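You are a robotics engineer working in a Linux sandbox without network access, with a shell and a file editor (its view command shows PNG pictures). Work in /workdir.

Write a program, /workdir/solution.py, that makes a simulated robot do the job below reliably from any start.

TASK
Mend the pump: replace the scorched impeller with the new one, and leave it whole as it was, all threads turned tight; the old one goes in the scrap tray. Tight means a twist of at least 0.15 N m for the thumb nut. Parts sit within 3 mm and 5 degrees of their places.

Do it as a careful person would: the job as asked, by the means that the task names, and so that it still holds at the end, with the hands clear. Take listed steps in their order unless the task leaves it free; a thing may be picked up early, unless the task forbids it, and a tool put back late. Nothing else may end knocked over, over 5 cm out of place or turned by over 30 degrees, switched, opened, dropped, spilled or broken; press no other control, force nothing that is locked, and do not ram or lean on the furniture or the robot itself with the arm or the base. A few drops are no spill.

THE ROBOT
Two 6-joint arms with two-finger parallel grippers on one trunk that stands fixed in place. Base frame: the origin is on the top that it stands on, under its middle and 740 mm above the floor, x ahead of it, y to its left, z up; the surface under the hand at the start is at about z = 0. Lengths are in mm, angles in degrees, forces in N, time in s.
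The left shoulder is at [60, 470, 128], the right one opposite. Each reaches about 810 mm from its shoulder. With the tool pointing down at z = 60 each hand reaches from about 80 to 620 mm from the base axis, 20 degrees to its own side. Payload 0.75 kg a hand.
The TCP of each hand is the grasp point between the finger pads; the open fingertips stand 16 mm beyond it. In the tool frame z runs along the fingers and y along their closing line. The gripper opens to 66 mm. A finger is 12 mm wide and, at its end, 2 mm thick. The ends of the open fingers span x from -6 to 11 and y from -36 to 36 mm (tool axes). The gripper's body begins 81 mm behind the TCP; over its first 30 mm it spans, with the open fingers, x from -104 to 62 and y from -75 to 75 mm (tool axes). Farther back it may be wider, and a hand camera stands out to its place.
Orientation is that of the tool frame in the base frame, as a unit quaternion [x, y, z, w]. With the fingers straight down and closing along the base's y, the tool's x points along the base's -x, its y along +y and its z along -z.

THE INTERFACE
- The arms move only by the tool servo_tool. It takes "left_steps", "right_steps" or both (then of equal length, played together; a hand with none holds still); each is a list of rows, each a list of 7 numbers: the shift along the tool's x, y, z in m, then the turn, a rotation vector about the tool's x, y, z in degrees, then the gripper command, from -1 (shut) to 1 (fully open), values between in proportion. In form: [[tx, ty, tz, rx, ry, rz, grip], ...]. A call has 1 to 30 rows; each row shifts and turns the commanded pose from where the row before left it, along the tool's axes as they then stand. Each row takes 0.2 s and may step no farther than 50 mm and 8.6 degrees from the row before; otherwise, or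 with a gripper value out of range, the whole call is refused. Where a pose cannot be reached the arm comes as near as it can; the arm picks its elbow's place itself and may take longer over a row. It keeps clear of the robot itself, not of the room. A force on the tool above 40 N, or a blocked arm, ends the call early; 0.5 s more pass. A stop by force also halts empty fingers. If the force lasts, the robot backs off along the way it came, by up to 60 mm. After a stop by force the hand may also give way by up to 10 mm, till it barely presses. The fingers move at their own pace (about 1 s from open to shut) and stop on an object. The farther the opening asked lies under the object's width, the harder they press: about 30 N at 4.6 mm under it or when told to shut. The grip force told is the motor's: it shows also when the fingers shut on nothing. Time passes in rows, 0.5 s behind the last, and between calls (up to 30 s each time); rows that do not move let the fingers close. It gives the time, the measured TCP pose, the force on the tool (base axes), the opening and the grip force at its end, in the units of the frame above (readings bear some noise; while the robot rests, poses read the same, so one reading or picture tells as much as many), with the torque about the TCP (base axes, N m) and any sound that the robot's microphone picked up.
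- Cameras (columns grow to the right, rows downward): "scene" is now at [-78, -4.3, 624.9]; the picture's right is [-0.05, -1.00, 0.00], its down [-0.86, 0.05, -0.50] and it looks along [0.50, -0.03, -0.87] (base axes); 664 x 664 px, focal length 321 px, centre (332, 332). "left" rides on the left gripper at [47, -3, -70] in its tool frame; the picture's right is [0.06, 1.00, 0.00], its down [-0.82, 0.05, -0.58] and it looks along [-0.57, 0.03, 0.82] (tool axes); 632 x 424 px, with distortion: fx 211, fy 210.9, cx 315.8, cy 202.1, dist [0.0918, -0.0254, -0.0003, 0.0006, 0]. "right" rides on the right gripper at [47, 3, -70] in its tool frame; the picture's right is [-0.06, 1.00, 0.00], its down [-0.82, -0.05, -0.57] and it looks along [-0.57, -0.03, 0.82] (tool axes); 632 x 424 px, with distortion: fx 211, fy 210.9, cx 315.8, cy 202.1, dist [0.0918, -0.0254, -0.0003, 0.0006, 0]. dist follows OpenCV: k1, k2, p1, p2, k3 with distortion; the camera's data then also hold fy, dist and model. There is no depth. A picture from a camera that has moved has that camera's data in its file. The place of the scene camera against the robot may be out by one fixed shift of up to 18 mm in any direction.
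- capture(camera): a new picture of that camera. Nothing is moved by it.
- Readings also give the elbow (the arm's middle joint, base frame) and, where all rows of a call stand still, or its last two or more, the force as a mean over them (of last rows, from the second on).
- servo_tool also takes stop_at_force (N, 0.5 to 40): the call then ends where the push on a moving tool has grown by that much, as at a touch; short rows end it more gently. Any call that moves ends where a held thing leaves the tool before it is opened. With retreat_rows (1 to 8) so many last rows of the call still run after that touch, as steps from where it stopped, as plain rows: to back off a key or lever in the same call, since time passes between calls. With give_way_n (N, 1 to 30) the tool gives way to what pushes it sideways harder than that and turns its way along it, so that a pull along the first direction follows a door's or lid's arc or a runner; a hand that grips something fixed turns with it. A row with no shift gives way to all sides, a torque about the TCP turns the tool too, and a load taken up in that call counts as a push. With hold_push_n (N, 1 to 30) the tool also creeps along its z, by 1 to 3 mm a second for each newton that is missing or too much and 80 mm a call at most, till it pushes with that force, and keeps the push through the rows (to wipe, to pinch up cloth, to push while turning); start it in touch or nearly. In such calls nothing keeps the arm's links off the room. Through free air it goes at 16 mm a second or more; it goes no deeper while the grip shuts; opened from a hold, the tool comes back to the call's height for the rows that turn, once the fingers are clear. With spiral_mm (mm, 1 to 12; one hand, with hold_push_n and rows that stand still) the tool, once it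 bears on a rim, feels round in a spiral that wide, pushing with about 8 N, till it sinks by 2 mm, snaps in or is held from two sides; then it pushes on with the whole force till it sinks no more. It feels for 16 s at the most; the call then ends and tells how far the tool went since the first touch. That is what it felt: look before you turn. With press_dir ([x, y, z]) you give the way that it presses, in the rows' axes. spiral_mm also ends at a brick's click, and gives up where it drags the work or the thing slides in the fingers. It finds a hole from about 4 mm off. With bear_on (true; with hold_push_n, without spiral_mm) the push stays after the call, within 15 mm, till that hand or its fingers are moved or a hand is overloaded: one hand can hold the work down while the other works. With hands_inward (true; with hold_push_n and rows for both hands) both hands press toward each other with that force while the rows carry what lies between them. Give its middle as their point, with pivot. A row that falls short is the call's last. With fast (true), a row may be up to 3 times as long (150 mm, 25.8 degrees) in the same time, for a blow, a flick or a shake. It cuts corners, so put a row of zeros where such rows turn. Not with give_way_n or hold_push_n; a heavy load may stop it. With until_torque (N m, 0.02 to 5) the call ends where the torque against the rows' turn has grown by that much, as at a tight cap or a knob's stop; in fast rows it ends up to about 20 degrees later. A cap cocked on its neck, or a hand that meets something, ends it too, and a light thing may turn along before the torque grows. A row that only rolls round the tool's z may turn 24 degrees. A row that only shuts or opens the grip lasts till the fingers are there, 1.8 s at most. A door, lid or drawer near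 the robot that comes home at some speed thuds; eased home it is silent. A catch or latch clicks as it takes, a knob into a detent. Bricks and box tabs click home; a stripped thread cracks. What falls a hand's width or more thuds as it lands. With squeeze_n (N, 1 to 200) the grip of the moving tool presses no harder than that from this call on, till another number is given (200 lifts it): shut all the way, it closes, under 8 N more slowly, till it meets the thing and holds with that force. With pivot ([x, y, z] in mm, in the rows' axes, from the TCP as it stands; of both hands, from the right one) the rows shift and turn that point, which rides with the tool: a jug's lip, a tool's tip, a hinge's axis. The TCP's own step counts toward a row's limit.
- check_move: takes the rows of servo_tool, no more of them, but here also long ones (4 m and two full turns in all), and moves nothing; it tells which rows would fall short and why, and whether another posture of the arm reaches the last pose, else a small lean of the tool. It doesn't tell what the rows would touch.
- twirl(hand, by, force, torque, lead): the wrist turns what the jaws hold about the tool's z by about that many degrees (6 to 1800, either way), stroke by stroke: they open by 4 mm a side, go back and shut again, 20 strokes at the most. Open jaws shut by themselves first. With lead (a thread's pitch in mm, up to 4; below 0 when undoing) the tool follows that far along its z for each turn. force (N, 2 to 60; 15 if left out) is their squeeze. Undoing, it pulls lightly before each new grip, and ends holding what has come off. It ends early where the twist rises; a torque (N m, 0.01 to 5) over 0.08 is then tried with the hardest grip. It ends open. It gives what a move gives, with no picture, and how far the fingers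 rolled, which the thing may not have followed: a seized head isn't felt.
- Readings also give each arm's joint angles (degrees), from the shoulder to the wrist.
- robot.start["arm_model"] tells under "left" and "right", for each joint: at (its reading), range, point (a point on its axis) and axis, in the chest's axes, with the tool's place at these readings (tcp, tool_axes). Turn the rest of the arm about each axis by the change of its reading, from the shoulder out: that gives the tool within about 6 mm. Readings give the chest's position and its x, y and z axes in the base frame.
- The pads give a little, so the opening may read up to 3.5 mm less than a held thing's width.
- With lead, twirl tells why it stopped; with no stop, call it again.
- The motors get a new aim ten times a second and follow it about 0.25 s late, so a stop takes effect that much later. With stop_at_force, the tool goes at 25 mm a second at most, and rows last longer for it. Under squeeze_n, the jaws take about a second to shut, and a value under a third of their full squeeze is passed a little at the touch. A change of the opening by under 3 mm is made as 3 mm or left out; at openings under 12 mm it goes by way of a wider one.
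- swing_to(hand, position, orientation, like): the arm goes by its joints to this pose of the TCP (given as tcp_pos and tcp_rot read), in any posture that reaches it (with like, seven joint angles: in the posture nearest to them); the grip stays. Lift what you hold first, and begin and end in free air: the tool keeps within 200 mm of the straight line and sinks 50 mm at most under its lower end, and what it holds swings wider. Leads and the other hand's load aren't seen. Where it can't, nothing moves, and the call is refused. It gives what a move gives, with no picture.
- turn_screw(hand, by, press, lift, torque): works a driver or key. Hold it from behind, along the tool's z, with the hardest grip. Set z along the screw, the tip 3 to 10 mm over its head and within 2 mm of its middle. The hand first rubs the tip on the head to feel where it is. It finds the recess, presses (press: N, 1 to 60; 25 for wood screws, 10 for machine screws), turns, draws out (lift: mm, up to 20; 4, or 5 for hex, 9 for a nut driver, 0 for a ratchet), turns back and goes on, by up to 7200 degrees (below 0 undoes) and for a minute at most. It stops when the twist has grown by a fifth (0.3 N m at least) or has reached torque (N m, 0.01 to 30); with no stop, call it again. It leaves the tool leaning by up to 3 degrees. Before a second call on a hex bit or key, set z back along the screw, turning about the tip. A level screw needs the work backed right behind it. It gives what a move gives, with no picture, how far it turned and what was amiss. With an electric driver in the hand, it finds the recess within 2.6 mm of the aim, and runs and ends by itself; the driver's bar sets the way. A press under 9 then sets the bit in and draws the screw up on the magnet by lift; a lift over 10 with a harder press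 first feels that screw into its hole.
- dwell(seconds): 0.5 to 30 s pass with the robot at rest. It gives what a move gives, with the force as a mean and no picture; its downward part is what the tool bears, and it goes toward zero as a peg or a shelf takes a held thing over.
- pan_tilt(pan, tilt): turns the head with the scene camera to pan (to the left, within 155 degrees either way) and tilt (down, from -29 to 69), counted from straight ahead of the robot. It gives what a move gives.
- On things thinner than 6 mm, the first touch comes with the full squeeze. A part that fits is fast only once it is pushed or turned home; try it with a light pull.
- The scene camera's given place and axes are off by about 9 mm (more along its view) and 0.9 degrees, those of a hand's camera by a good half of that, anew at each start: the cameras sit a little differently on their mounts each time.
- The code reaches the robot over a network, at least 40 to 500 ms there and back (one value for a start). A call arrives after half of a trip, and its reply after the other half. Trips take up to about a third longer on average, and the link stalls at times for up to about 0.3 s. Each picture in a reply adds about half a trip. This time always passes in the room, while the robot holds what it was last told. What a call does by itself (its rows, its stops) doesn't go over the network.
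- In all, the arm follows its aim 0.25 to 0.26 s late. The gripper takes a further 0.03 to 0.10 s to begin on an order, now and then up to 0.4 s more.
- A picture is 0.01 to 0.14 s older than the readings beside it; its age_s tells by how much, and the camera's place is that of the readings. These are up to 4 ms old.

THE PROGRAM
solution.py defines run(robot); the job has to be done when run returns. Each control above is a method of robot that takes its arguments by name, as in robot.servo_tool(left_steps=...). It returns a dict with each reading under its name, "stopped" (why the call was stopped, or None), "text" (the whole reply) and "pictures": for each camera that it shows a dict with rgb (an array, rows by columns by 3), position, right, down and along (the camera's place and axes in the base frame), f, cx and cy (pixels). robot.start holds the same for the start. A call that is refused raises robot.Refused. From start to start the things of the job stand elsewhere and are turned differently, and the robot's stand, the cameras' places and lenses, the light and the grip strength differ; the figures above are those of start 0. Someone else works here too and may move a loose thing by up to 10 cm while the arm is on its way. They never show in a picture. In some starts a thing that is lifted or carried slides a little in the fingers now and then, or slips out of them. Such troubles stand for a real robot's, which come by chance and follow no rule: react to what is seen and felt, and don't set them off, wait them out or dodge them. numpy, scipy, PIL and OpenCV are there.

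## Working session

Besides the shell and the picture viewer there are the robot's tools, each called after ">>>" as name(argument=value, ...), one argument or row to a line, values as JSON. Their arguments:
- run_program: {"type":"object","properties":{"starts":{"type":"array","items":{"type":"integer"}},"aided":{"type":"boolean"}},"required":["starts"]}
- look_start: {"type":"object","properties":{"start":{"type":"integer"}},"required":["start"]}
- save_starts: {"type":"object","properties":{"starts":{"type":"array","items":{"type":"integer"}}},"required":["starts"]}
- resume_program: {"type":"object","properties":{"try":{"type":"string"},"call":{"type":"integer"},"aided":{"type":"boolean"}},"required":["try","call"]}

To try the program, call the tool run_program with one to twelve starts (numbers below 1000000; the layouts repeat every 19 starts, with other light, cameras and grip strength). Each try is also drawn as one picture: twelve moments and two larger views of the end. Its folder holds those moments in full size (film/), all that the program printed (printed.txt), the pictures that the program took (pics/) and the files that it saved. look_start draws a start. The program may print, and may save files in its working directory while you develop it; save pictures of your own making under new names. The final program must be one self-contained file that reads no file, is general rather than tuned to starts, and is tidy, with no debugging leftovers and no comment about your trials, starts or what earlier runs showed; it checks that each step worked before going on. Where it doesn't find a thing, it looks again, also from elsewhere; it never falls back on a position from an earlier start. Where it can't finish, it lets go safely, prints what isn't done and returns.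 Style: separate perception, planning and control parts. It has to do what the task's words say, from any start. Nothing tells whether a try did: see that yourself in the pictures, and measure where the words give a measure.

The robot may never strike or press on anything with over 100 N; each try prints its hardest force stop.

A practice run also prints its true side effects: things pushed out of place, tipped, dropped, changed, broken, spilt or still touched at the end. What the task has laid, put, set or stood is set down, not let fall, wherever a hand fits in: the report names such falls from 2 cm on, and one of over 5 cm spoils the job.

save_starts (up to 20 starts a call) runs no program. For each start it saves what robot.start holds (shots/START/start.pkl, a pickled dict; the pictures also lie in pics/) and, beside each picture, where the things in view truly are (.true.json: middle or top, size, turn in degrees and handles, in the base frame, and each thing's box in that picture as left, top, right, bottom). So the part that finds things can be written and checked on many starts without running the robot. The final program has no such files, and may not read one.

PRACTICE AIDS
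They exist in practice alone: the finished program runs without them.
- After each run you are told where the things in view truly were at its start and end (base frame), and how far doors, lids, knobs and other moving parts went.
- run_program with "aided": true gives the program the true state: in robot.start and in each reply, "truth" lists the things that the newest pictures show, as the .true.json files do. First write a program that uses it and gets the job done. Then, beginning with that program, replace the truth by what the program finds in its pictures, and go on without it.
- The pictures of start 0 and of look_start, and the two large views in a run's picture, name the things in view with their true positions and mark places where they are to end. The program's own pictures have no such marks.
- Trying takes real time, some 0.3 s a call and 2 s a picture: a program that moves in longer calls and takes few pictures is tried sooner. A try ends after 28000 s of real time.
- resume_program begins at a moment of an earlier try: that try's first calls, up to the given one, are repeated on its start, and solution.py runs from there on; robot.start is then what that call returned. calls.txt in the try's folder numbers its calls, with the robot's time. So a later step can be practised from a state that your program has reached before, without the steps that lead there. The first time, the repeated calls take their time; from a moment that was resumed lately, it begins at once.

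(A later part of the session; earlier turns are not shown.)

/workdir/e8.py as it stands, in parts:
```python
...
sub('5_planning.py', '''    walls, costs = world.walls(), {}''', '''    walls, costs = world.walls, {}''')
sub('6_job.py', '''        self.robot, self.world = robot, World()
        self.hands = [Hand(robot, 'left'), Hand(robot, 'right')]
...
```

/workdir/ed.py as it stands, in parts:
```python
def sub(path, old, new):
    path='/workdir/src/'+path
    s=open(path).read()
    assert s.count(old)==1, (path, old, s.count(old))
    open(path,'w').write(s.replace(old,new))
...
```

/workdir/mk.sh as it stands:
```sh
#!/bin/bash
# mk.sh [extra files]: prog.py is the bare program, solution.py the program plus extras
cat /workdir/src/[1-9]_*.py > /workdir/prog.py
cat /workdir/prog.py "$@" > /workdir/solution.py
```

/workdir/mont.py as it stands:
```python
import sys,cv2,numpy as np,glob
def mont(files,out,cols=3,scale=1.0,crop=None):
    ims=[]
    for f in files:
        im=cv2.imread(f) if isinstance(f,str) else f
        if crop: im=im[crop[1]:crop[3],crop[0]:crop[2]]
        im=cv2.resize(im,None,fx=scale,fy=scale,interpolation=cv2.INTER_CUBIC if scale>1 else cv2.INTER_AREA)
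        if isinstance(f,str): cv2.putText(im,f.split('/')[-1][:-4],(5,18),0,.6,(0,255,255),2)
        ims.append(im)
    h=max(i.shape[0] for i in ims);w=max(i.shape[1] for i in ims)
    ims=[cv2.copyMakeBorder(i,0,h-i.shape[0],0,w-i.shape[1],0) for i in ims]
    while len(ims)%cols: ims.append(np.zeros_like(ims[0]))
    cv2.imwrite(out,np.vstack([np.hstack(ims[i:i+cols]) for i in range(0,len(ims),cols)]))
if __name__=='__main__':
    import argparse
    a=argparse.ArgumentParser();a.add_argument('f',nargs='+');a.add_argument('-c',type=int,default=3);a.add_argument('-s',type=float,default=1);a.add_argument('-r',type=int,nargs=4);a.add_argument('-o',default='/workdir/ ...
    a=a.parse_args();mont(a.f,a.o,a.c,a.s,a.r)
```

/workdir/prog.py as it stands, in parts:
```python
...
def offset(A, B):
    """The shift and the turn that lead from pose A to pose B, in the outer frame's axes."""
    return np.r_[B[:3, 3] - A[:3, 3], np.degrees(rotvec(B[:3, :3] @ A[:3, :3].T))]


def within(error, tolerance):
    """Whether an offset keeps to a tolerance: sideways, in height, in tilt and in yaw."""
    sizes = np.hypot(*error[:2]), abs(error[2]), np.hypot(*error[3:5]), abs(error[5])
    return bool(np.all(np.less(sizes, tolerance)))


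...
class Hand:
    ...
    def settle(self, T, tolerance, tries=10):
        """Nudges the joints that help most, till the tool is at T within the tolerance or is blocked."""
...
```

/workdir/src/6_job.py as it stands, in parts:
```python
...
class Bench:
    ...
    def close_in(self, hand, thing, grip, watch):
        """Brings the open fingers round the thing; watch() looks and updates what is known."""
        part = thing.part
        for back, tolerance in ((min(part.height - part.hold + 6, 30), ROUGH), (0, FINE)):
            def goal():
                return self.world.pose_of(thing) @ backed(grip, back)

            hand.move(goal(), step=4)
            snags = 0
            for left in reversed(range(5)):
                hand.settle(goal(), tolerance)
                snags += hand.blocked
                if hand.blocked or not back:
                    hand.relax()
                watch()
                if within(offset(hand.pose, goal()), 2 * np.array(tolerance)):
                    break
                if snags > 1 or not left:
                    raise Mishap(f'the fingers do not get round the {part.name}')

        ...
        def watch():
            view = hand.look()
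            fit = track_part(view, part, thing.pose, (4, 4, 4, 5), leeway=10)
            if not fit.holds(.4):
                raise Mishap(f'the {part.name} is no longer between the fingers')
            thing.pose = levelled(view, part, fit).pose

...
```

```bash
cd /workdir && cat tr.sh; grep -v "  track\|  pump\|colour" runs/062_start115/trace.txt | sed -n '55,175p' | cut -c1-200
```

```text
#!/bin/bash
# tr.sh RUN from to : trace lines by call number
awk -v a=$2 -v b=$3 '{n=substr($1,2)+0; if(n>=a&&n<=b) print}' /workdir/runs/$1/trace.txt | cut -c1-${4:-170}
[147 t376 p16]   follow 2 r tip [ 263.7  -123.97  176.81] F[-0.5  0.4 -1.5] gap 25.9 err [-0.5   0.8   0.07] j [58.  7. 88.  3. 83. -4.]
[148 t377 p16] PRINT the thumb nut slipped out of the fingers; trying again
[148 t377 p16] RECOVER
[150 t379 p16]   roll 1 (0, 25.9) True twist -0.01 r tip [ 264.45 -123.47  178.72] F[0.2 0.6 0.2] gap 25.9
[151 t383 p16]   follow 12 r tip [ 263.55 -122.4   221.93] F[-2.6 -2.9 -2.2] gap 25.9 err [-0.89  1.01 -1.79] j [58.  7. 80.  3. 91. -4.]
[151 t383 p16] PICK_UP
[151 t383 p16] ENGAGE
[151 t383 p16] REST
[152 t385 p16]   roll 1 (0, 32) True twist -0.06 r tip [ 263.87 -122.26  222.01] F[-2.  -4.4 -2.1] gap 31.9
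[153 t389 p16]   follow 15 r tip [ 264.62 -122.81  158.88] F[-1.  -2.2 -1.9] gap 31.9 err [ 0.28  1.37 -0.36] j [  58.    8.   90.    3.   80. -103.]
[154 t389 p17]     find thumb nut 0.96 69 [ 252.74 -119.76  110.73    0.28    0.07   11.96]
[154 t389 p17] SEARCH
[154 t389 p17] REST
[154 t389 p17] REST
[155 t396 p17]   follow 24 r tip [ 268.   -391.08  230.17] F[ 0.1 -0.3 -1.7] gap 31.9 err [-2.23 -1.44  0.16] j [ 17. -26. 112.   4.  93.  22.]
[156 t396 p18] ENGAGE
[156 t396 p18] REST
[157 t401 p18]   follow 15 r tip [ 232.25 -106.51  140.64] F[-2.2 -3.7 -1.5] gap 31.9 err [-0.63  0.52 -3.6 ] j [63.  9. 93.  2. 77. 23.]
[158 t401 p19]     find thumb nut 0.91 82 [ 232.67 -115.01   42.32  -83.13   58.58   92.03]
[158 t401 p19] ENGAGE
[158 t401 p19] REST
[159 t412 p19]   follow 15 r tip [ 218.96 -115.81   78.87] F[0.6 0.5 1.9] gap 31.9 err [-0.27 -0.49  1.53] j [ 75.  -0. 121. -26.  43.  74.]
[160 t412 p20]     find thumb nut 0.72 67 [ 229.54 -116.84   39.7   -85.23   56.37   86.23]
[160 t412 p20] CLOSE_IN
[161 t417 p20]   follow 8 r tip [ 224.96 -113.49   63.28] F[-10.8 -22.1  24.2] gap 29.3 err [ 0.09 -2.25 12.35] j [ 78.   2. 123. -38.  41.  89.]
[161 t417 p20]   settle 0 [ 0.09 -2.25 12.35  1.38 -0.35 -1.12] [-10.8 -22.1  24.2]
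[163 t418 p21]   settle 0 [ 2.13 -0.47 15.58 -0.56 -1.19 -4.36] [ -5.3 -10.3  10.6]
[165 t420 p22] PRINT the fingers do not get round the thumb nut; trying again
[165 t420 p22] RECOVER
[167 t423 p22]   roll 1 (0, 41.0) True twist 0.17 r tip [ 226.99 -115.18   63.84] F[-1.7 -7.4  4.3] gap 40.3
[168 t426 p22]   follow 12 r tip [ 228.12 -115.1   106.59] F[-0.3  0.  -1.8] gap 41.3 err [ 1.02  0.12 -2.29] j [ 78.  -2. 119. -34.  48.  83.]
[168 t426 p22] PICK_UP
[168 t426 p22] ENGAGE
[168 t426 p22] REST
[169 t431 p22]   roll 1 (0, 32) True twist 0.02 r tip [ 228.07 -114.28  108.26] F[-0.9 -0.1 -2.1] gap 32.4
[170 t436 p22]   follow 16 r tip [ 200.26 -127.44   56.63] F[0.5 0.2 1.6] gap 32.4 err [ 3.28 -1.36 -3.82] j [ 92.   3. 136. -75.  47. 133.]
[171 t436 p23] CLOSE_IN
[172 t441 p23]   follow 7 r tip [ 214.68 -122.28   33.86] F[-0.2 -2.3 -0.1] gap 32.4 err [-0.36 -1.42 -3.9 ] j [ 83.   4. 135. -68.  34. 120.]
[173 t442 p23]   settle 1 [ 0.46 -0.11 -0.83 -0.08  0.22  0.43] [ 0.1  1.  -1.1]
[177 t446 p24]   settle 3 [ 0.01 -0.47  0.    0.01  0.05  0.67] [-0.3 -2.   0. ]
[179 t449 p25]   follow 5 r tip [ 227.07 -111.22   26.97] F[-1.8 -3.2  2.2] gap 32.4 err [-0.08  0.8  -1.39] j [ 81.   8. 131. -67.  34. 119.]
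[184 t454 p25]   settle 5 [ 0.34 -0.    0.54  0.04  0.   -0.1 ] [ 0.1  1.4 -0.1]
[188 t458 p26]   settle 2 [ 0.1   0.46 -0.36  0.21 -0.14  0.4 ] [ 0.1 -0.2  0.3]
[198 t468 p27]   settle 8 [ 0.17  0.19  0.33 -0.76 -0.05 -0.94] [-0.1  0.5 -0.3]
[203 t474 p28]   settle 3 [-0.04  0.32  0.75  0.19  0.17 -0.04] [-0.2  0.6  0. ]
[215 t486 p29]   settle 10 [-0.34  0.47  0.41 -0.24  0.53  0.05] [-0.6  0.4 -0.5]
[217 t487 p30] PRINT the fingers do not get round the thumb nut; trying again
[217 t487 p30] RECOVER
[219 t490 p30]   roll 1 (0, 42.4) True twist -0.01 r tip [ 225.51 -111.84   29.64] F[-0.8 -0.1 -0.5] gap 42.2
[220 t494 p30]   follow 12 r tip [ 225.4  -112.94   75.32] F[-0.1 -0.9 -3. ] gap 42.2 err [-0.23 -1.1   0.6 ] j [ 80.  -2. 131. -57.  34. 103.]
[220 t494 p30] PICK_UP
[220 t494 p30] ENGAGE
[220 t494 p30] REST
[221 t499 p30]   roll 1 (0, 32) True twist 0.03 r tip [ 225.01 -112.06   77.12] F[ 0.9 -1.1 -1.2] gap 32.4
[222 t503 p30]   follow 16 r tip [ 211.25 -125.47   61.81] F[-0.1  0.5  1.7] gap 32.4 err [ 0.61 -2.58 -0.9 ] j [ 78.  -1. 128. -38.  37.  86.]
[223 t503 p31]     find thumb nut 0.72 62 [ 225.88 -115.94   36.61  -84.76   52.28   90.31]
[223 t503 p31] CLOSE_IN
[224 t509 p31]   follow 6 r tip [ 217.51 -111.37   47.02] F[0.7 0.7 1.5] gap 32.4 err [-1.72  0.82 -0.43] j [ 83.   4. 131. -63.  35. 114.]
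[225 t510 p31]   settle 1 [ 0.36  0.7  -0.34  0.12 -0.25 -0.13] [-0.1  0.3 -0.8]
[227 t512 p32]   settle 1 [ 0.32  0.34  0.94  0.   -0.32 -0.54] [ 0.   3.9 -1. ]
[229 t514 p33]   follow 5 r tip [ 225.97 -110.6    34.12] F[-0.7  0.5  1.1] gap 32.4 err [-0.27 -0.09 -0.91] j [ 80.   5. 133. -71.  30. 119.]
[233 t519 p33]   settle 4 [-0.13  0.3   0.25 -0.26 -0.31 -0.41] [-0.3  1.6  0. ]
[245 t532 p34]   settle 10 [ 0.05 -0.12 -0.02  0.8   0.1   0.8 ] [-0.3  0.5  0.6]
[251 t538 p35]   settle 4 [0.16 0.24 0.33 0.18 0.33 0.55] [ 0.3 -0.1  0.3]
[257 t544 p36]   settle 4 [ 0.23  0.21  0.52  0.47 -0.12  0.24] [ 0.7 -1.4  0. ]
[262 t549 p37]   settle 3 [-0.41 -0.14  0.17  0.1  -0.2  -0.2 ] [ 0.2 -0.9  0.2]
[264 t550 p38] PRINT the fingers do not get round the thumb nut; trying again
[264 t550 p38] RECOVER
[266 t553 p38]   roll 1 (0, 42.4) True twist 0.04 r tip [ 229.32 -112.55   27.61] F[-0.2 -1.6  0. ] gap 42.2
[267 t557 p38]   follow 12 r tip [ 225.44 -114.94   61.46] F[-4.7 -1.8 -8.6] gap 42.2 err [ -3.79  -2.1  -10.99] j [ 83.   4. 126. -54.  43. 106.]
[267 t557 p38] PICK_UP
[267 t557 p38] ENGAGE
[267 t557 p38] REST
[268 t562 p38]   roll 1 (0, 32) True twist -0.08 r tip [ 229.81 -111.88   72.39] F[-0.3  0.1 -1.5] gap 31.9
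[269 t566 p38]   follow 16 r tip [ 210.1  -121.58   62.72] F[0.8 0.2 1.7] gap 31.9 err [ 0.91  1.01 -0.57] j [ 79.  -1. 127. -37.  38.  88.]
[270 t566 p39]     find thumb nut 0.66 57 [ 221.9  -117.33   34.24  -83.88   53.94   89.19]
[270 t566 p39] CLOSE_IN
[271 t571 p39]   follow 6 r tip [ 215.51 -112.67   44.04] F[1.  0.9 1.5] gap 31.9 err [ 0.06  0.65 -1.04] j [ 83.   4. 131. -61.  37. 114.]
[271 t571 p39]   settle 0 [ 0.06  0.65 -1.04 -0.27 -0.03  0.18] [1.  0.9 1.5]
[273 t573 p40]   settle 1 [-0.01  0.3   0.65 -0.05  0.02 -0.03] [-0.5  3.8 -0.4]
[275 t574 p41]   settle 1 [-0.45  0.15  0.21 -0.06  0.15 -0.05] [-0.3  2.4 -1.1]
[277 t577 p42]   follow 5 r tip [ 227.33 -114.05   28.47] F[-0.5 -3.8  0.4] gap 31.9 err [ 2.14 -1.72 -1.09] j [ 81.   7. 132. -68.  33. 119.]
[278 t578 p42]   settle 1 [-0.35 -0.11  0.21  0.14 -0.51  0.02] [-0.2 -0.9 -0.3]
[284 t584 p43]   settle 4 [-0.07  0.05  0.43 -0.13  0.01 -0.09] [-0.2 -0.1  0.5]
[296 t597 p44]   settle 10 [-0.14 -0.5   0.23 -0.01  0.01  0.44] [-0.8  1.2 -0.4]
[302 t603 p45]   settle 4 [ 0.04 -0.31 -0.79 -0.12  0.03  0.17] [-0.5 -1.  -0.4]
[311 t613 p46]   settle 7 [ 0.08 -0.54 -0.04 -0.01 -0.15 -0.39] [-0.1 -0.5  0.6]
[313 t614 p47] PRINT the fingers do not get round the thumb nut; trying again
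[313 t614 p47] RECOVER
[315 t617 p47]   roll 1 (0, 41.9) True twist 0.04 r tip [ 230.38 -111.59   27.12] F[ 0.2  0.2 -0.6] gap 42.0
[316 t620 p47]   follow 12 r tip [ 225.99 -115.81   62.96] F[-4.7 -3.7 -7.8] gap 41.8 err [-4.3  -3.92 -8.99] j [ 82.   3. 127. -53.  42. 104.]
[316 t620 p47] PICK_UP
[316 t620 p47] ENGAGE
[316 t620 p47] REST
[317 t625 p47]   roll 1 (0, 32) True twist -0.05 r tip [ 229.82 -113.54   72.23] F[-0.4 -0.6 -1.4] gap 31.7
[318 t630 p47]   follow 17 r tip [ 198.84 -127.09   53.32] F[0.7 0.7 1.1] gap 31.7 err [-1.57 -0.54 -3.03] j [ 92.   3. 137. -77.  45. 135.]
[319 t630 p48] ENGAGE
[319 t630 p48] REST
[320 t640 p48]   follow 16 r tip [ 211.3  -121.09   65.06] F[-0.4  1.5  1.1] gap 31.7 err [1.1  1.72 2.29] j [ 73.   1. 121. -18.  43.  68.]
[321 t640 p49]     find thumb nut 0.81 68 [ 223.01 -114.94   40.79  -83.01   54.51   87.88]
[321 t640 p49] ENGAGE
[321 t640 p49] REST
[322 t652 p49]   follow 20 r tip [ 195.36 -119.48   66.14] F[-0.8  1.   2. ] gap 31.7 err [-1.6   0.67 -1.15] j [ 93.   3. 133. -71.  49. 130.]
[323 t652 p50] ENGAGE
[323 t652 p50] REST
[324 t663 p50]   follow 20 r tip [ 210.33 -120.62   62.33] F[0.  0.7 1.4] gap 31.7 err [ 1.48  0.75 -0.03] j [ 74.   2. 121. -20.  43.  70.]
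[325 t663 p51]     find thumb nut 0.84 63 [214.   -98.82  40.01  53.78  81.47 -50.39]
[325 t663 p51] CLOSE_IN
[326 t667 p51]   follow 5 r tip [ 213.76 -106.93   50.17] F[0.3 0.7 2.3] gap 31.7 err [-1.06 -0.1  -0.38] j [ 79.   4. 124. -39.  38.  91.]
[327 t668 p51]   settle 1 [-0.27 -0.29 -0.47 -0.01 -0.26 -0.21] [ 0.   0.7 -1.6]
[329 t671 p52]   follow 4 r tip [ 221.83 -105.3    39.11] F[-1.  -2.6  1.4] gap 31.7 err [ 0.55 -0.49  0.62] j [ 78.   6. 124. -40.  36.  91.]
[331 t673 p52]   settle 2 [-0.25 -0.37 -0.02  0.11  0.3   0.13] [ 0.3  1.5 -0.9]
[334 t676 p53]   roll 1 (0, 0) True twist 0.0 r tip [ 220.88 -105.51   38.44] F[0.1 0.7 0.1] gap 13.4
[335 t678 p53]   follow 5 r tip [ 220.58 -106.04   68.04] F[ 0.1 -0.1 -2.4] gap 13.4 err [-0.33 -0.5  -0.41] j [ 78.   2. 122. -35.  41.  84.]
[336 t678 p54] PARK
[336 t678 p54] parking [ 397.34 -300.58   11.  ] 40
[337 t685 p54]   follow 22 r tip [ 400.58 -303.15   54.11] F[-2.3 -2.  -0.2] gap 13.4 err [-1.89  3.9  -1.39] j [ 41.  33.  85. -27.  98.  49.]
[338 t685 p55] SET_DOWN
[339 t688 p55]   follow 4 r tip [ 401.11 -303.48   35.79] F[1.4 1.8 0.4] gap 13.4 err [-0.38  3.04 -0.46] j [ 41.  35.  85. -27.  96.  51.]
[340 t689 p55]   push [ 0.   0.  -2.5] [0 0 0] r tip [ 400.98 -303.8    34.  ] F[0.7 1.4 0.6] gap 13.4
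[341 t690 p55]   push [ 0.   0.  -2.5] [0 0 0] r tip [ 401.18 -304.02   30.92] F[0.2 0.3 0.4] gap 13.4
```

```bash
cd /workdir && python lv.py 062_start115 19 20 22 24 26 27 28 29 30 -c 3 -s 1; ./tr.sh 062_start115 179 217 | grep track; grep -v "  pump\|colour\|push" runs/062_start115/trace.txt | awk '{n=substr($1,2)+0; if(n>=341) print}' | cut -c1-170 | head -90
```

```text
[186 t455 p26]     track thumb nut 0.65 53 [ 1.06 -0.35 -0.35 -1.25 -0.45 -2.18]
[190 t459 p27]     track thumb nut 0.58 35 [-1.16 -0.23 -0.14  0.24  0.06  1.34]
[200 t470 p28]     track thumb nut 0.65 56 [0.01 0.82 0.98 1.97 0.79 2.27]
[205 t475 p29]     track thumb nut 0.66 57 [-0.5  -0.15  0.32  1.05  0.28  2.97]
[217 t487 p30]     track thumb nut 0.67 57 [ 2.28  0.09 -1.09 -1.94 -0.79 -2.83]
[349 t699 p55]   roll 1 (0, 32) True twist -0.01 r tip [ 402.64 -303.95   17.65] F[-0.9  0.7 -0.9] gap 32.4
[350 t701 p55]   follow 7 r tip [ 402.63 -303.22   57.48] F[-1.  -0.6 -2.8] gap 32.4 err [ 0.05  0.69 -1.33] j [ 41.  33.  83. -27.  99.  48.]
[351 t701 p56]     track thumb nut 0.48 27 [ 6.02  3.75 -2.83 -1.23 -2.56 -2.19]
[351 t701 p56]     track thumb nut 0.73 43 [-0.62  1.27  2.13 -0.31 -0.71 -0.03]
[351 t701 p56]     track thumb nut 0.74 58 [ 1.02 -1.93 -3.7  -0.21 -0.42  0.02]
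[351 t701 p56]     find thumb nut 0.74 58 [ 403.82 -302.04   11.68  155.08   89.37    1.12]
[351 t701 p56] PICK_UP
[351 t701 p56] ENGAGE
[351 t701 p56] REST
[352 t728 p56]   follow 10 r tip [ 395.22 -303.82   40.35] F[1.  0.9 1.2] gap 32.4 err [ 1.26 -1.95 -0.59] j [ 32.   3. 124. -16.  38.  49.]
[353 t728 p57]     track thumb nut 0.78 77 [-2.27  4.36 14.38  2.38 -1.2   0.07]
[353 t728 p57]     track thumb nut 0.75 55 [-0.34  0.14  0.51  0.69 -0.67 -0.02]
[353 t728 p57]     track thumb nut 0.79 78 [-0.03 -0.13 -0.09  0.74 -0.68  0.02]
[353 t728 p57]     find thumb nut 0.79 78 [ 401.15 -297.66   26.6  -176.88   23.25   -1.78]
[353 t728 p57] ENGAGE
[353 t728 p57] REST
[354 t762 p57]   follow 15 r tip [ 399.85 -271.01   48.34] F[-3.  -3.5 -0.2] gap 32.4 err [-0.86  1.15 -0.09] j [ 45.  37.  78. -27. 101. 143.]
[355 t762 p58]     track thumb nut 0.85 78 [  0.87  -2.29 -10.12  -0.36  -2.38  -0.07]
[355 t762 p58]     track thumb nut 0.58 49 [ 0.2  -0.25 -0.12 -0.05 -0.76  0.  ]
[355 t762 p58]     track thumb nut 0.75 69 [-0.16 -0.41 -0.24  0.12 -1.    0.05]
[355 t762 p58]     find thumb nut 0.75 69 [ 402.3  -300.32   16.21  173.45   46.57    2.7 ]
[355 t762 p58] ENGAGE
[355 t762 p58] REST
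[357 t803 p58]   follow 42 r tip [ 393.45 -324.63   38.63] F[ 0.1 -0.7  0.5] gap 32.4 err [-0.86  0.6   1.47] j [  -4.    9.  137.   81.   52. -139.]
[358 t803 p59]     track thumb nut 0.85 77 [  8.31 -11.95   7.53  -2.21   4.53  -0.04]
[358 t803 p59] ENGAGE
[358 t803 p59] REST
[359 t837 p59]   follow 9 r tip [ 422.07 -331.82   43.05] F[-3.6  0.9 -0.2] gap 32.4 err [-1.41  2.08 -2.67] j [  -2.   30.   98.   45.   86. -134.]
[360 t837 p60]     track thumb nut 0.89 82 [ 0.62 10.19  0.5  -1.77 -0.49  0.03]
[360 t837 p60] CLOSE_IN
[361 t850 p60]   follow 8 r tip [ 415.46 -307.31   30.21] F[ 4.2  0.3 -1.7] gap 32.4 err [ 1.5  -0.49  0.98] j [   2.   30.  100.   46.   81. -133.]
[362 t851 p60]   settle 1 [-0.13  0.73 -0.02 -0.47 -0.13  0.37] [-1.7  0.1 -0.3]
[363 t851 p61]     track thumb nut 0.86 79 [-0.6   1.02  1.2   0.46  0.33 -0.01]
[364 t854 p61]   follow 4 r tip [ 409.32 -295.77   22.13] F[1.7 0.3 0.7] gap 32.4 err [1.93 0.44 1.88] j [   3.   30.  101.   47.   80. -134.]
[365 t855 p61]   settle 1 [ 0.05 -0.13  0.22 -0.21  0.46  0.53] [-3.3 -0.7  0.6]
[367 t856 p62]     track thumb nut 0.82 74 [ 0.21 -0.48  0.56 -0.77 -0.63  0.03]
[368 t858 p62]   roll 1 (0, 0) True twist 0.03 r tip [ 407.68 -296.41   20.87] F[-0.8 -0.6  0.4] gap 21.8
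[369 t860 p62]   follow 5 r tip [ 408.05 -296.35   50.17] F[-1.   1.  -2.7] gap 21.8 err [ 0.39  0.07 -0.71] j [   3.   27.  100.   46.   83. -130.]
[370 t860 p63]     track thumb nut 0.7 49 [ 0.64 -1.07  0.58  0.32 -0.25  0.01]
[370 t860 p63] PARK
[370 t860 p63] parking [ 397.34 -300.58   11.  ] 90
[371 t865 p63]   follow 15 r tip [ 396.23 -305.47   46.78] F[ 3.7  2.3 -0.5] gap 21.8 err [ 0.38  0.55 -0.32] j [ 36.  33.  83. -17.  98. -30.]
[372 t865 p64]     track thumb nut 0.69 48 [-0.22 -0.39 -0.66 -1.55  0.45  0.32]
[372 t865 p64] SET_DOWN
[373 t868 p64]   follow 4 r tip [ 397.85 -306.24   27.63] F[1.4 0.5 0. ] gap 21.8 err [ 1.67 -0.72 -0.03] j [ 35.  33.  85. -17.  93. -29.]
[383 t879 p64]   roll 1 (0, 32) True twist -0.02 r tip [ 397.02 -306.38   10.14] F[ 0.2  0.9 -0.7] gap 31.7
[384 t881 p64]   follow 7 r tip [ 397.22 -306.57   50.43] F[-1.  -0.6 -1.7] gap 31.7 err [ 0.21 -0.19 -0.92] j [ 35.  31.  84. -17.  97. -29.]
[385 t881 p65]     track thumb nut 0.81 68 [ 1.91 -0.76 -0.   -4.28  1.29  0.57]
[385 t881 p65]     find thumb nut 0.83 70 [ 400.   -301.97   17.85   79.69   49.78  -75.82]
[385 t881 p65] PICK_UP
[385 t881 p65] ENGAGE
[385 t881 p65] REST
[386 t893 p65]   follow 16 r tip [ 392.59 -336.93   47.01] F[ 0.2 -0.1  0.4] gap 31.7 err [0.89 0.99 2.29] j [  -9.   11.  135.   76.   60. -132.]
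[387 t893 p66]     track thumb nut 0.86 59 [  8.99 -11.84   2.8    0.82  -0.51  -3.15]
[387 t893 p66] ENGAGE
[387 t893 p66] REST
[388 t901 p66]   follow 2 r tip [ 398.99 -348.96   49.72] F[ 0.4 -0.4  0.6] gap 31.7 err [0.52 0.66 0.45] j [ -11.   11.  135.   78.   59. -132.]
[389 t901 p67]     track thumb nut 0.9 63 [ 0.69 -0.6  -1.13  0.03 -0.03 -0.08]
[389 t901 p67] CLOSE_IN
[390 t906 p67]   follow 7 r tip [ 403.65 -328.78   34.28] F[-2.1  0.2  0.8] gap 31.7 err [-1.53  0.65  1.19] j [  -7.   14.  135.   83.   57. -135.]
[392 t908 p67]   settle 2 [-0.22 -0.02  0.17 -0.05  0.07 -0.44] [ 0.6 -0.1 -1.3]
[393 t908 p68]     track thumb nut 0.9 54 [-0.92 -0.21  0.44 -0.2  -0.01 -1.17]
[394 t910 p68]   follow 4 r tip [ 407.39 -317.85   24.45] F[ 0.9 -0.5  1.5] gap 31.7 err [-0.41 -0.3  -0.56] j [  -4.   15.  135.   87.   54. -137.]
[394 t910 p68]   settle 0 [-0.41 -0.3  -0.56 -0.1  -0.19 -0.05] [ 0.9 -0.5  1.5]
[396 t912 p69]     track thumb nut 0.88 42 [-0.25  0.74 -0.34 -0.74  0.27 -0.03]
[397 t913 p69]   settle 1 [-0.08  0.04  0.27  0.03 -0.17 -0.34] [ 0.6 -0.5 -2.1]
[399 t914 p70]     track thumb nut 0.95 54 [ 0.66 -0.49  0.79  1.7  -0.66 -0.35]
[402 t918 p70]   settle 3 [-0.23  0.27 -0.41 -0.12  0.69 -0.05] [-0.1 -0.4 -1.6]
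[404 t920 p71]     track thumb nut 0.96 54 [-0.25 -0.28  0.2   1.67 -0.65 -0.57]
[407 t923 p71]   settle 3 [-0.16 -0.22 -0.47 -0.34  0.2  -0.11] [0.1 0.1 1.1]
[409 t924 p72]     track thumb nut 0.88 50 [-0.02 -0.26 -0.19  1.52 -0.59 -0.19]
[410 t926 p72]   settle 1 [-0.1   0.2   0.61  0.09  0.5   0.34] [0.3 0.6 1.2]
[412 t927 p73]     track thumb nut 0.86 49 [-0.   -0.26  0.09  1.78 -0.69  0.13]
[412 t927 p73] PRINT GIVING UP the fingers do not get round the thumb nut
[412 t927 p73] Traceback (most recent call last):
```

View /workdir/v/a.png

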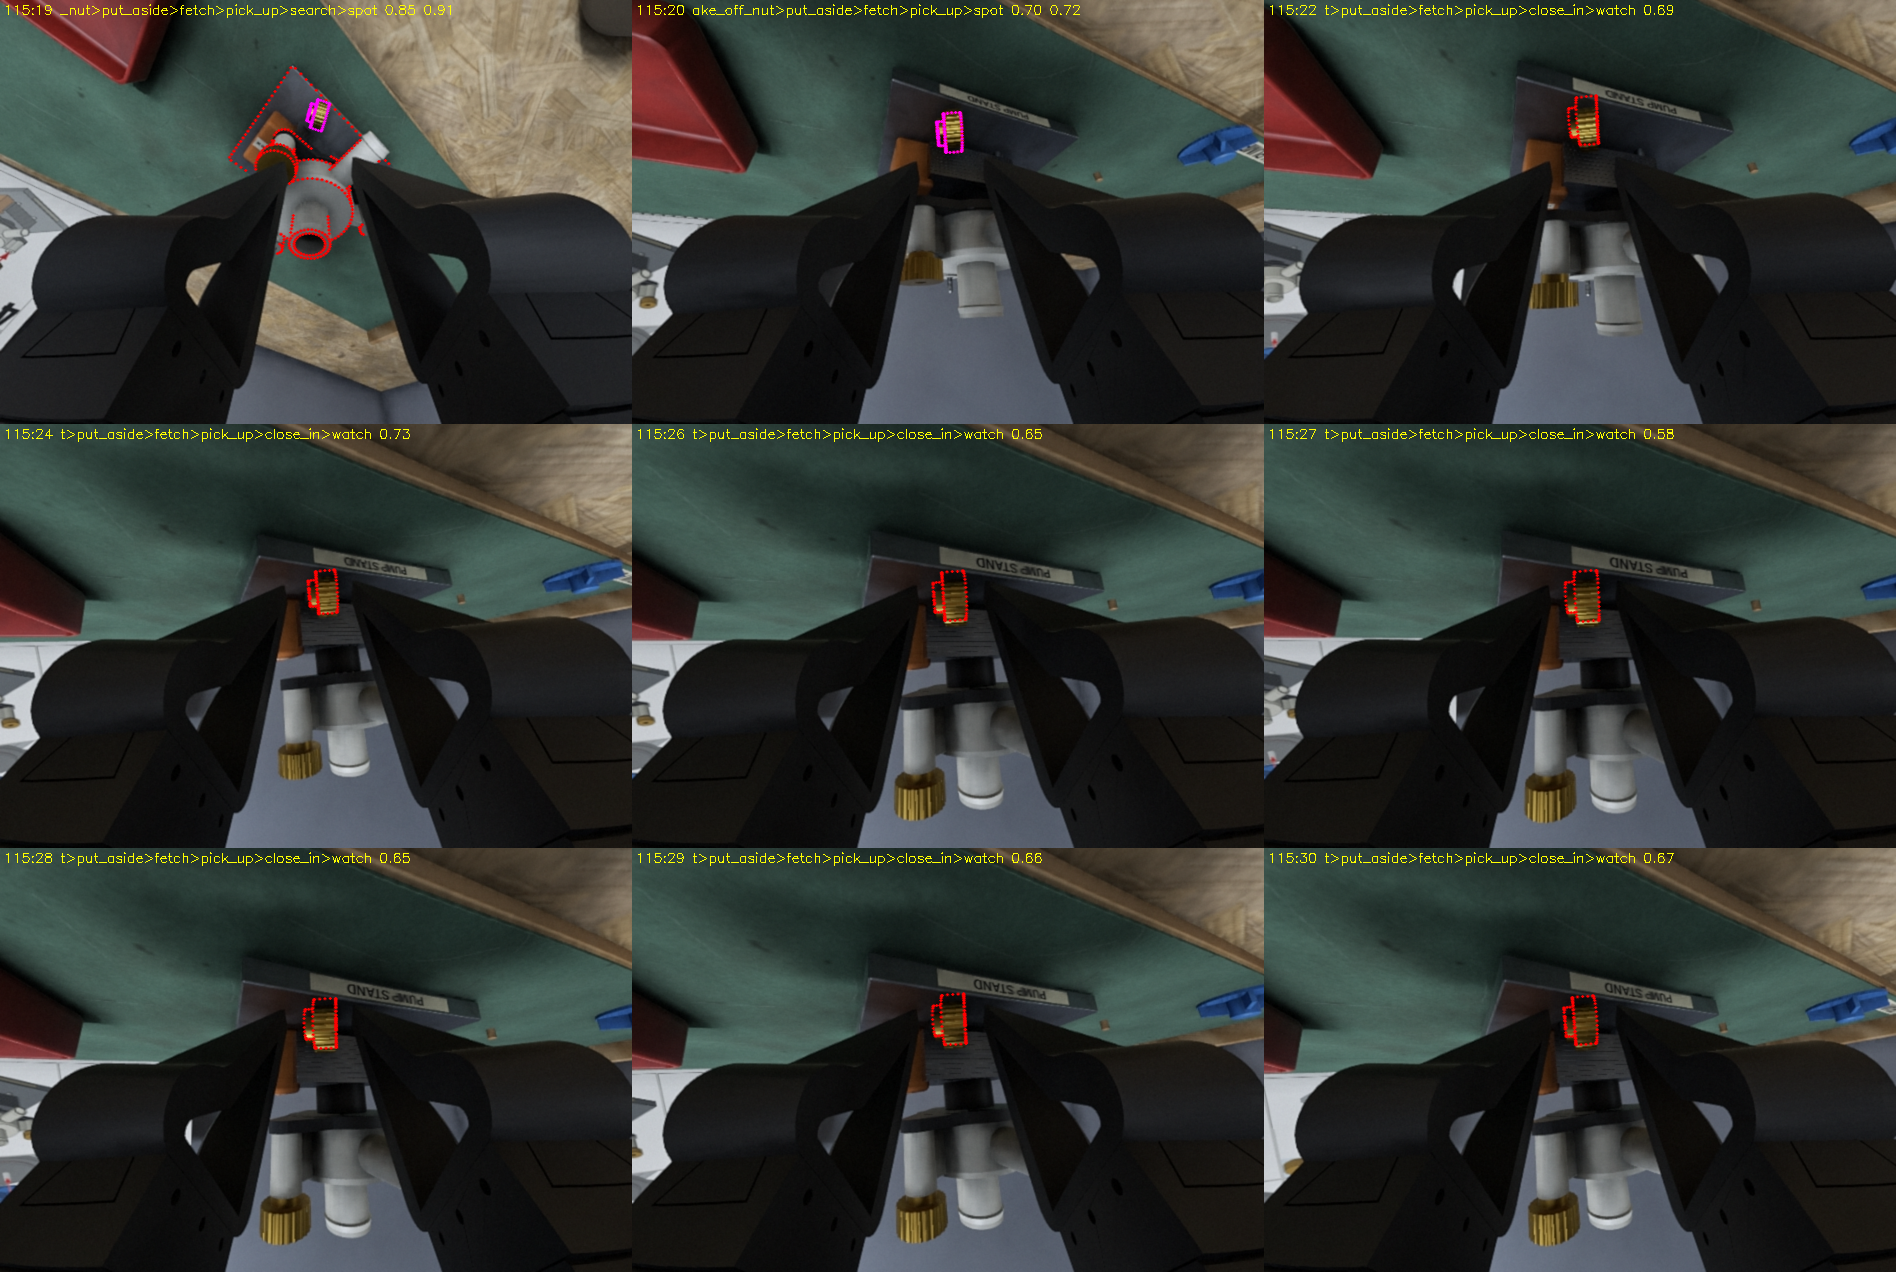

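```bash
cd /workdir && python - <<'E'
from ed import sub
sub('6_job.py', '''        """Brings the open fingers round the thing; watch() looks and updates what is known."""
''', '''        """Brings the open fingers round the thing; watch() looks and updates what is known.

        A loose thing yields to the fingers, so there the looks may disagree by more, the more of them it takes.
        """
''')
sub('6_job.py', '''            for left in reversed(range(5)):
                hand.settle(goal(), tolerance)''', '''            for looks in itertools.count():
                hand.settle(goal(), tolerance)''')
sub('6_job.py', '''                if within(offset(hand.pose, goal()), 2 * np.array(tolerance)):
                    break
                if snags > 1 or not left:''', '''                slack = 2 + looks if thing.seat is None and not snags else 2
                if within(offset(hand.pose, goal()), slack * np.array(tolerance)):
                    break
                if snags > 1 or looks > 3:''')
E
cat > cfg_f.py <<'E'
_rng = np.random.default_rng(11)
def _spot(lo, hi):
    r, a = _rng.uniform(lo, hi), _rng.uniform(0, 2 * np.pi)
    return round(r * np.cos(a)), round(r * np.sin(a))
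FAULTS = [[('over', 4, *_spot(25, 75)), ('over', 5, *_spot(10, 60)), ('over', 6, *_spot(10, 60))] for _ in range(12)]
LAST, LEAVE, TRIES = 8, False, 10
E
cat cfg.py; grep -n "4 take off the housing call" runs/060_*/printed.txt runs/057_*/printed.txt runs/058_*/printed.txt | sed 's/printed.txt.*\(4 take off the housing call [0-9]*\).*/ \1/'; tail -n2 runs/060_*/printed.txt | grep -B2 -A1 DONE | grep -v "^--" | head -40
```

```text
RESUME, LAST, TRIES, LEAVE = None, 99, 10, True
runs/057_start110/ 4 take off the housing call 242
runs/057_start112/ 4 take off the housing call 233
runs/057_start113/ 4 take off the housing call 291
runs/057_start115/ 4 take off the housing call 216
runs/057_start119/ 4 take off the housing call 237
runs/057_start121/ 4 take off the housing call 349
runs/057_start122/ 4 take off the housing call 220
runs/057_start123/ 4 take off the housing call 225
runs/057_start124/ 4 take off the housing call 226
runs/057_start128/ 4 take off the housing call 227
runs/057_start130/ 4 take off the housing call 226
runs/058_start114/ 4 take off the housing call 226
runs/058_start118/ 4 take off the housing call 263
runs/058_start120/ 4 take off the housing call 401
runs/058_start125/ 4 take off the housing call 237
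runs/058_start126/ 4 take off the housing call 324
runs/058_start127/ 4 take off the housing call 224
runs/058_start129/ 4 take off the housing call 208
runs/058_start131/ 4 take off the housing call 232
runs/058_start132/ 4 take off the housing call 252
runs/058_start133/ 4 take off the housing call 242
runs/058_start134/ 4 take off the housing call 207

==> runs/060_start112/printed.txt <==
DONE 791.9 969
   (call 426, pic 109)

==> runs/060_start113/printed.txt <==
DONE 961.7 1125
   (call 500, pic 120)

==> runs/060_start114/printed.txt <==
DONE 656.9 822
   (call 331, pic 83)

==> runs/060_start116/printed.txt <==
DONE 1014.2 1214
   (call 545, pic 133)

==> runs/060_start117/printed.txt <==
DONE 930.1 1176
   (call 405, pic 103)

==> runs/060_start119/printed.txt <==
DONE 703.2 901
   (call 403, pic 98)

==> runs/060_start121/printed.txt <==
DONE 1180.4 1284
   (call 565, pic 142)

==> runs/060_start135/printed.txt <==
DONE 854.5 1093
   (call 465, pic 127)
```

```bash
cd /workdir && rm -rf inj; mkdir inj; ./mk.sh devrun.py cfg.py xinj.py cfg_f.py
```

```text
(no output)
```

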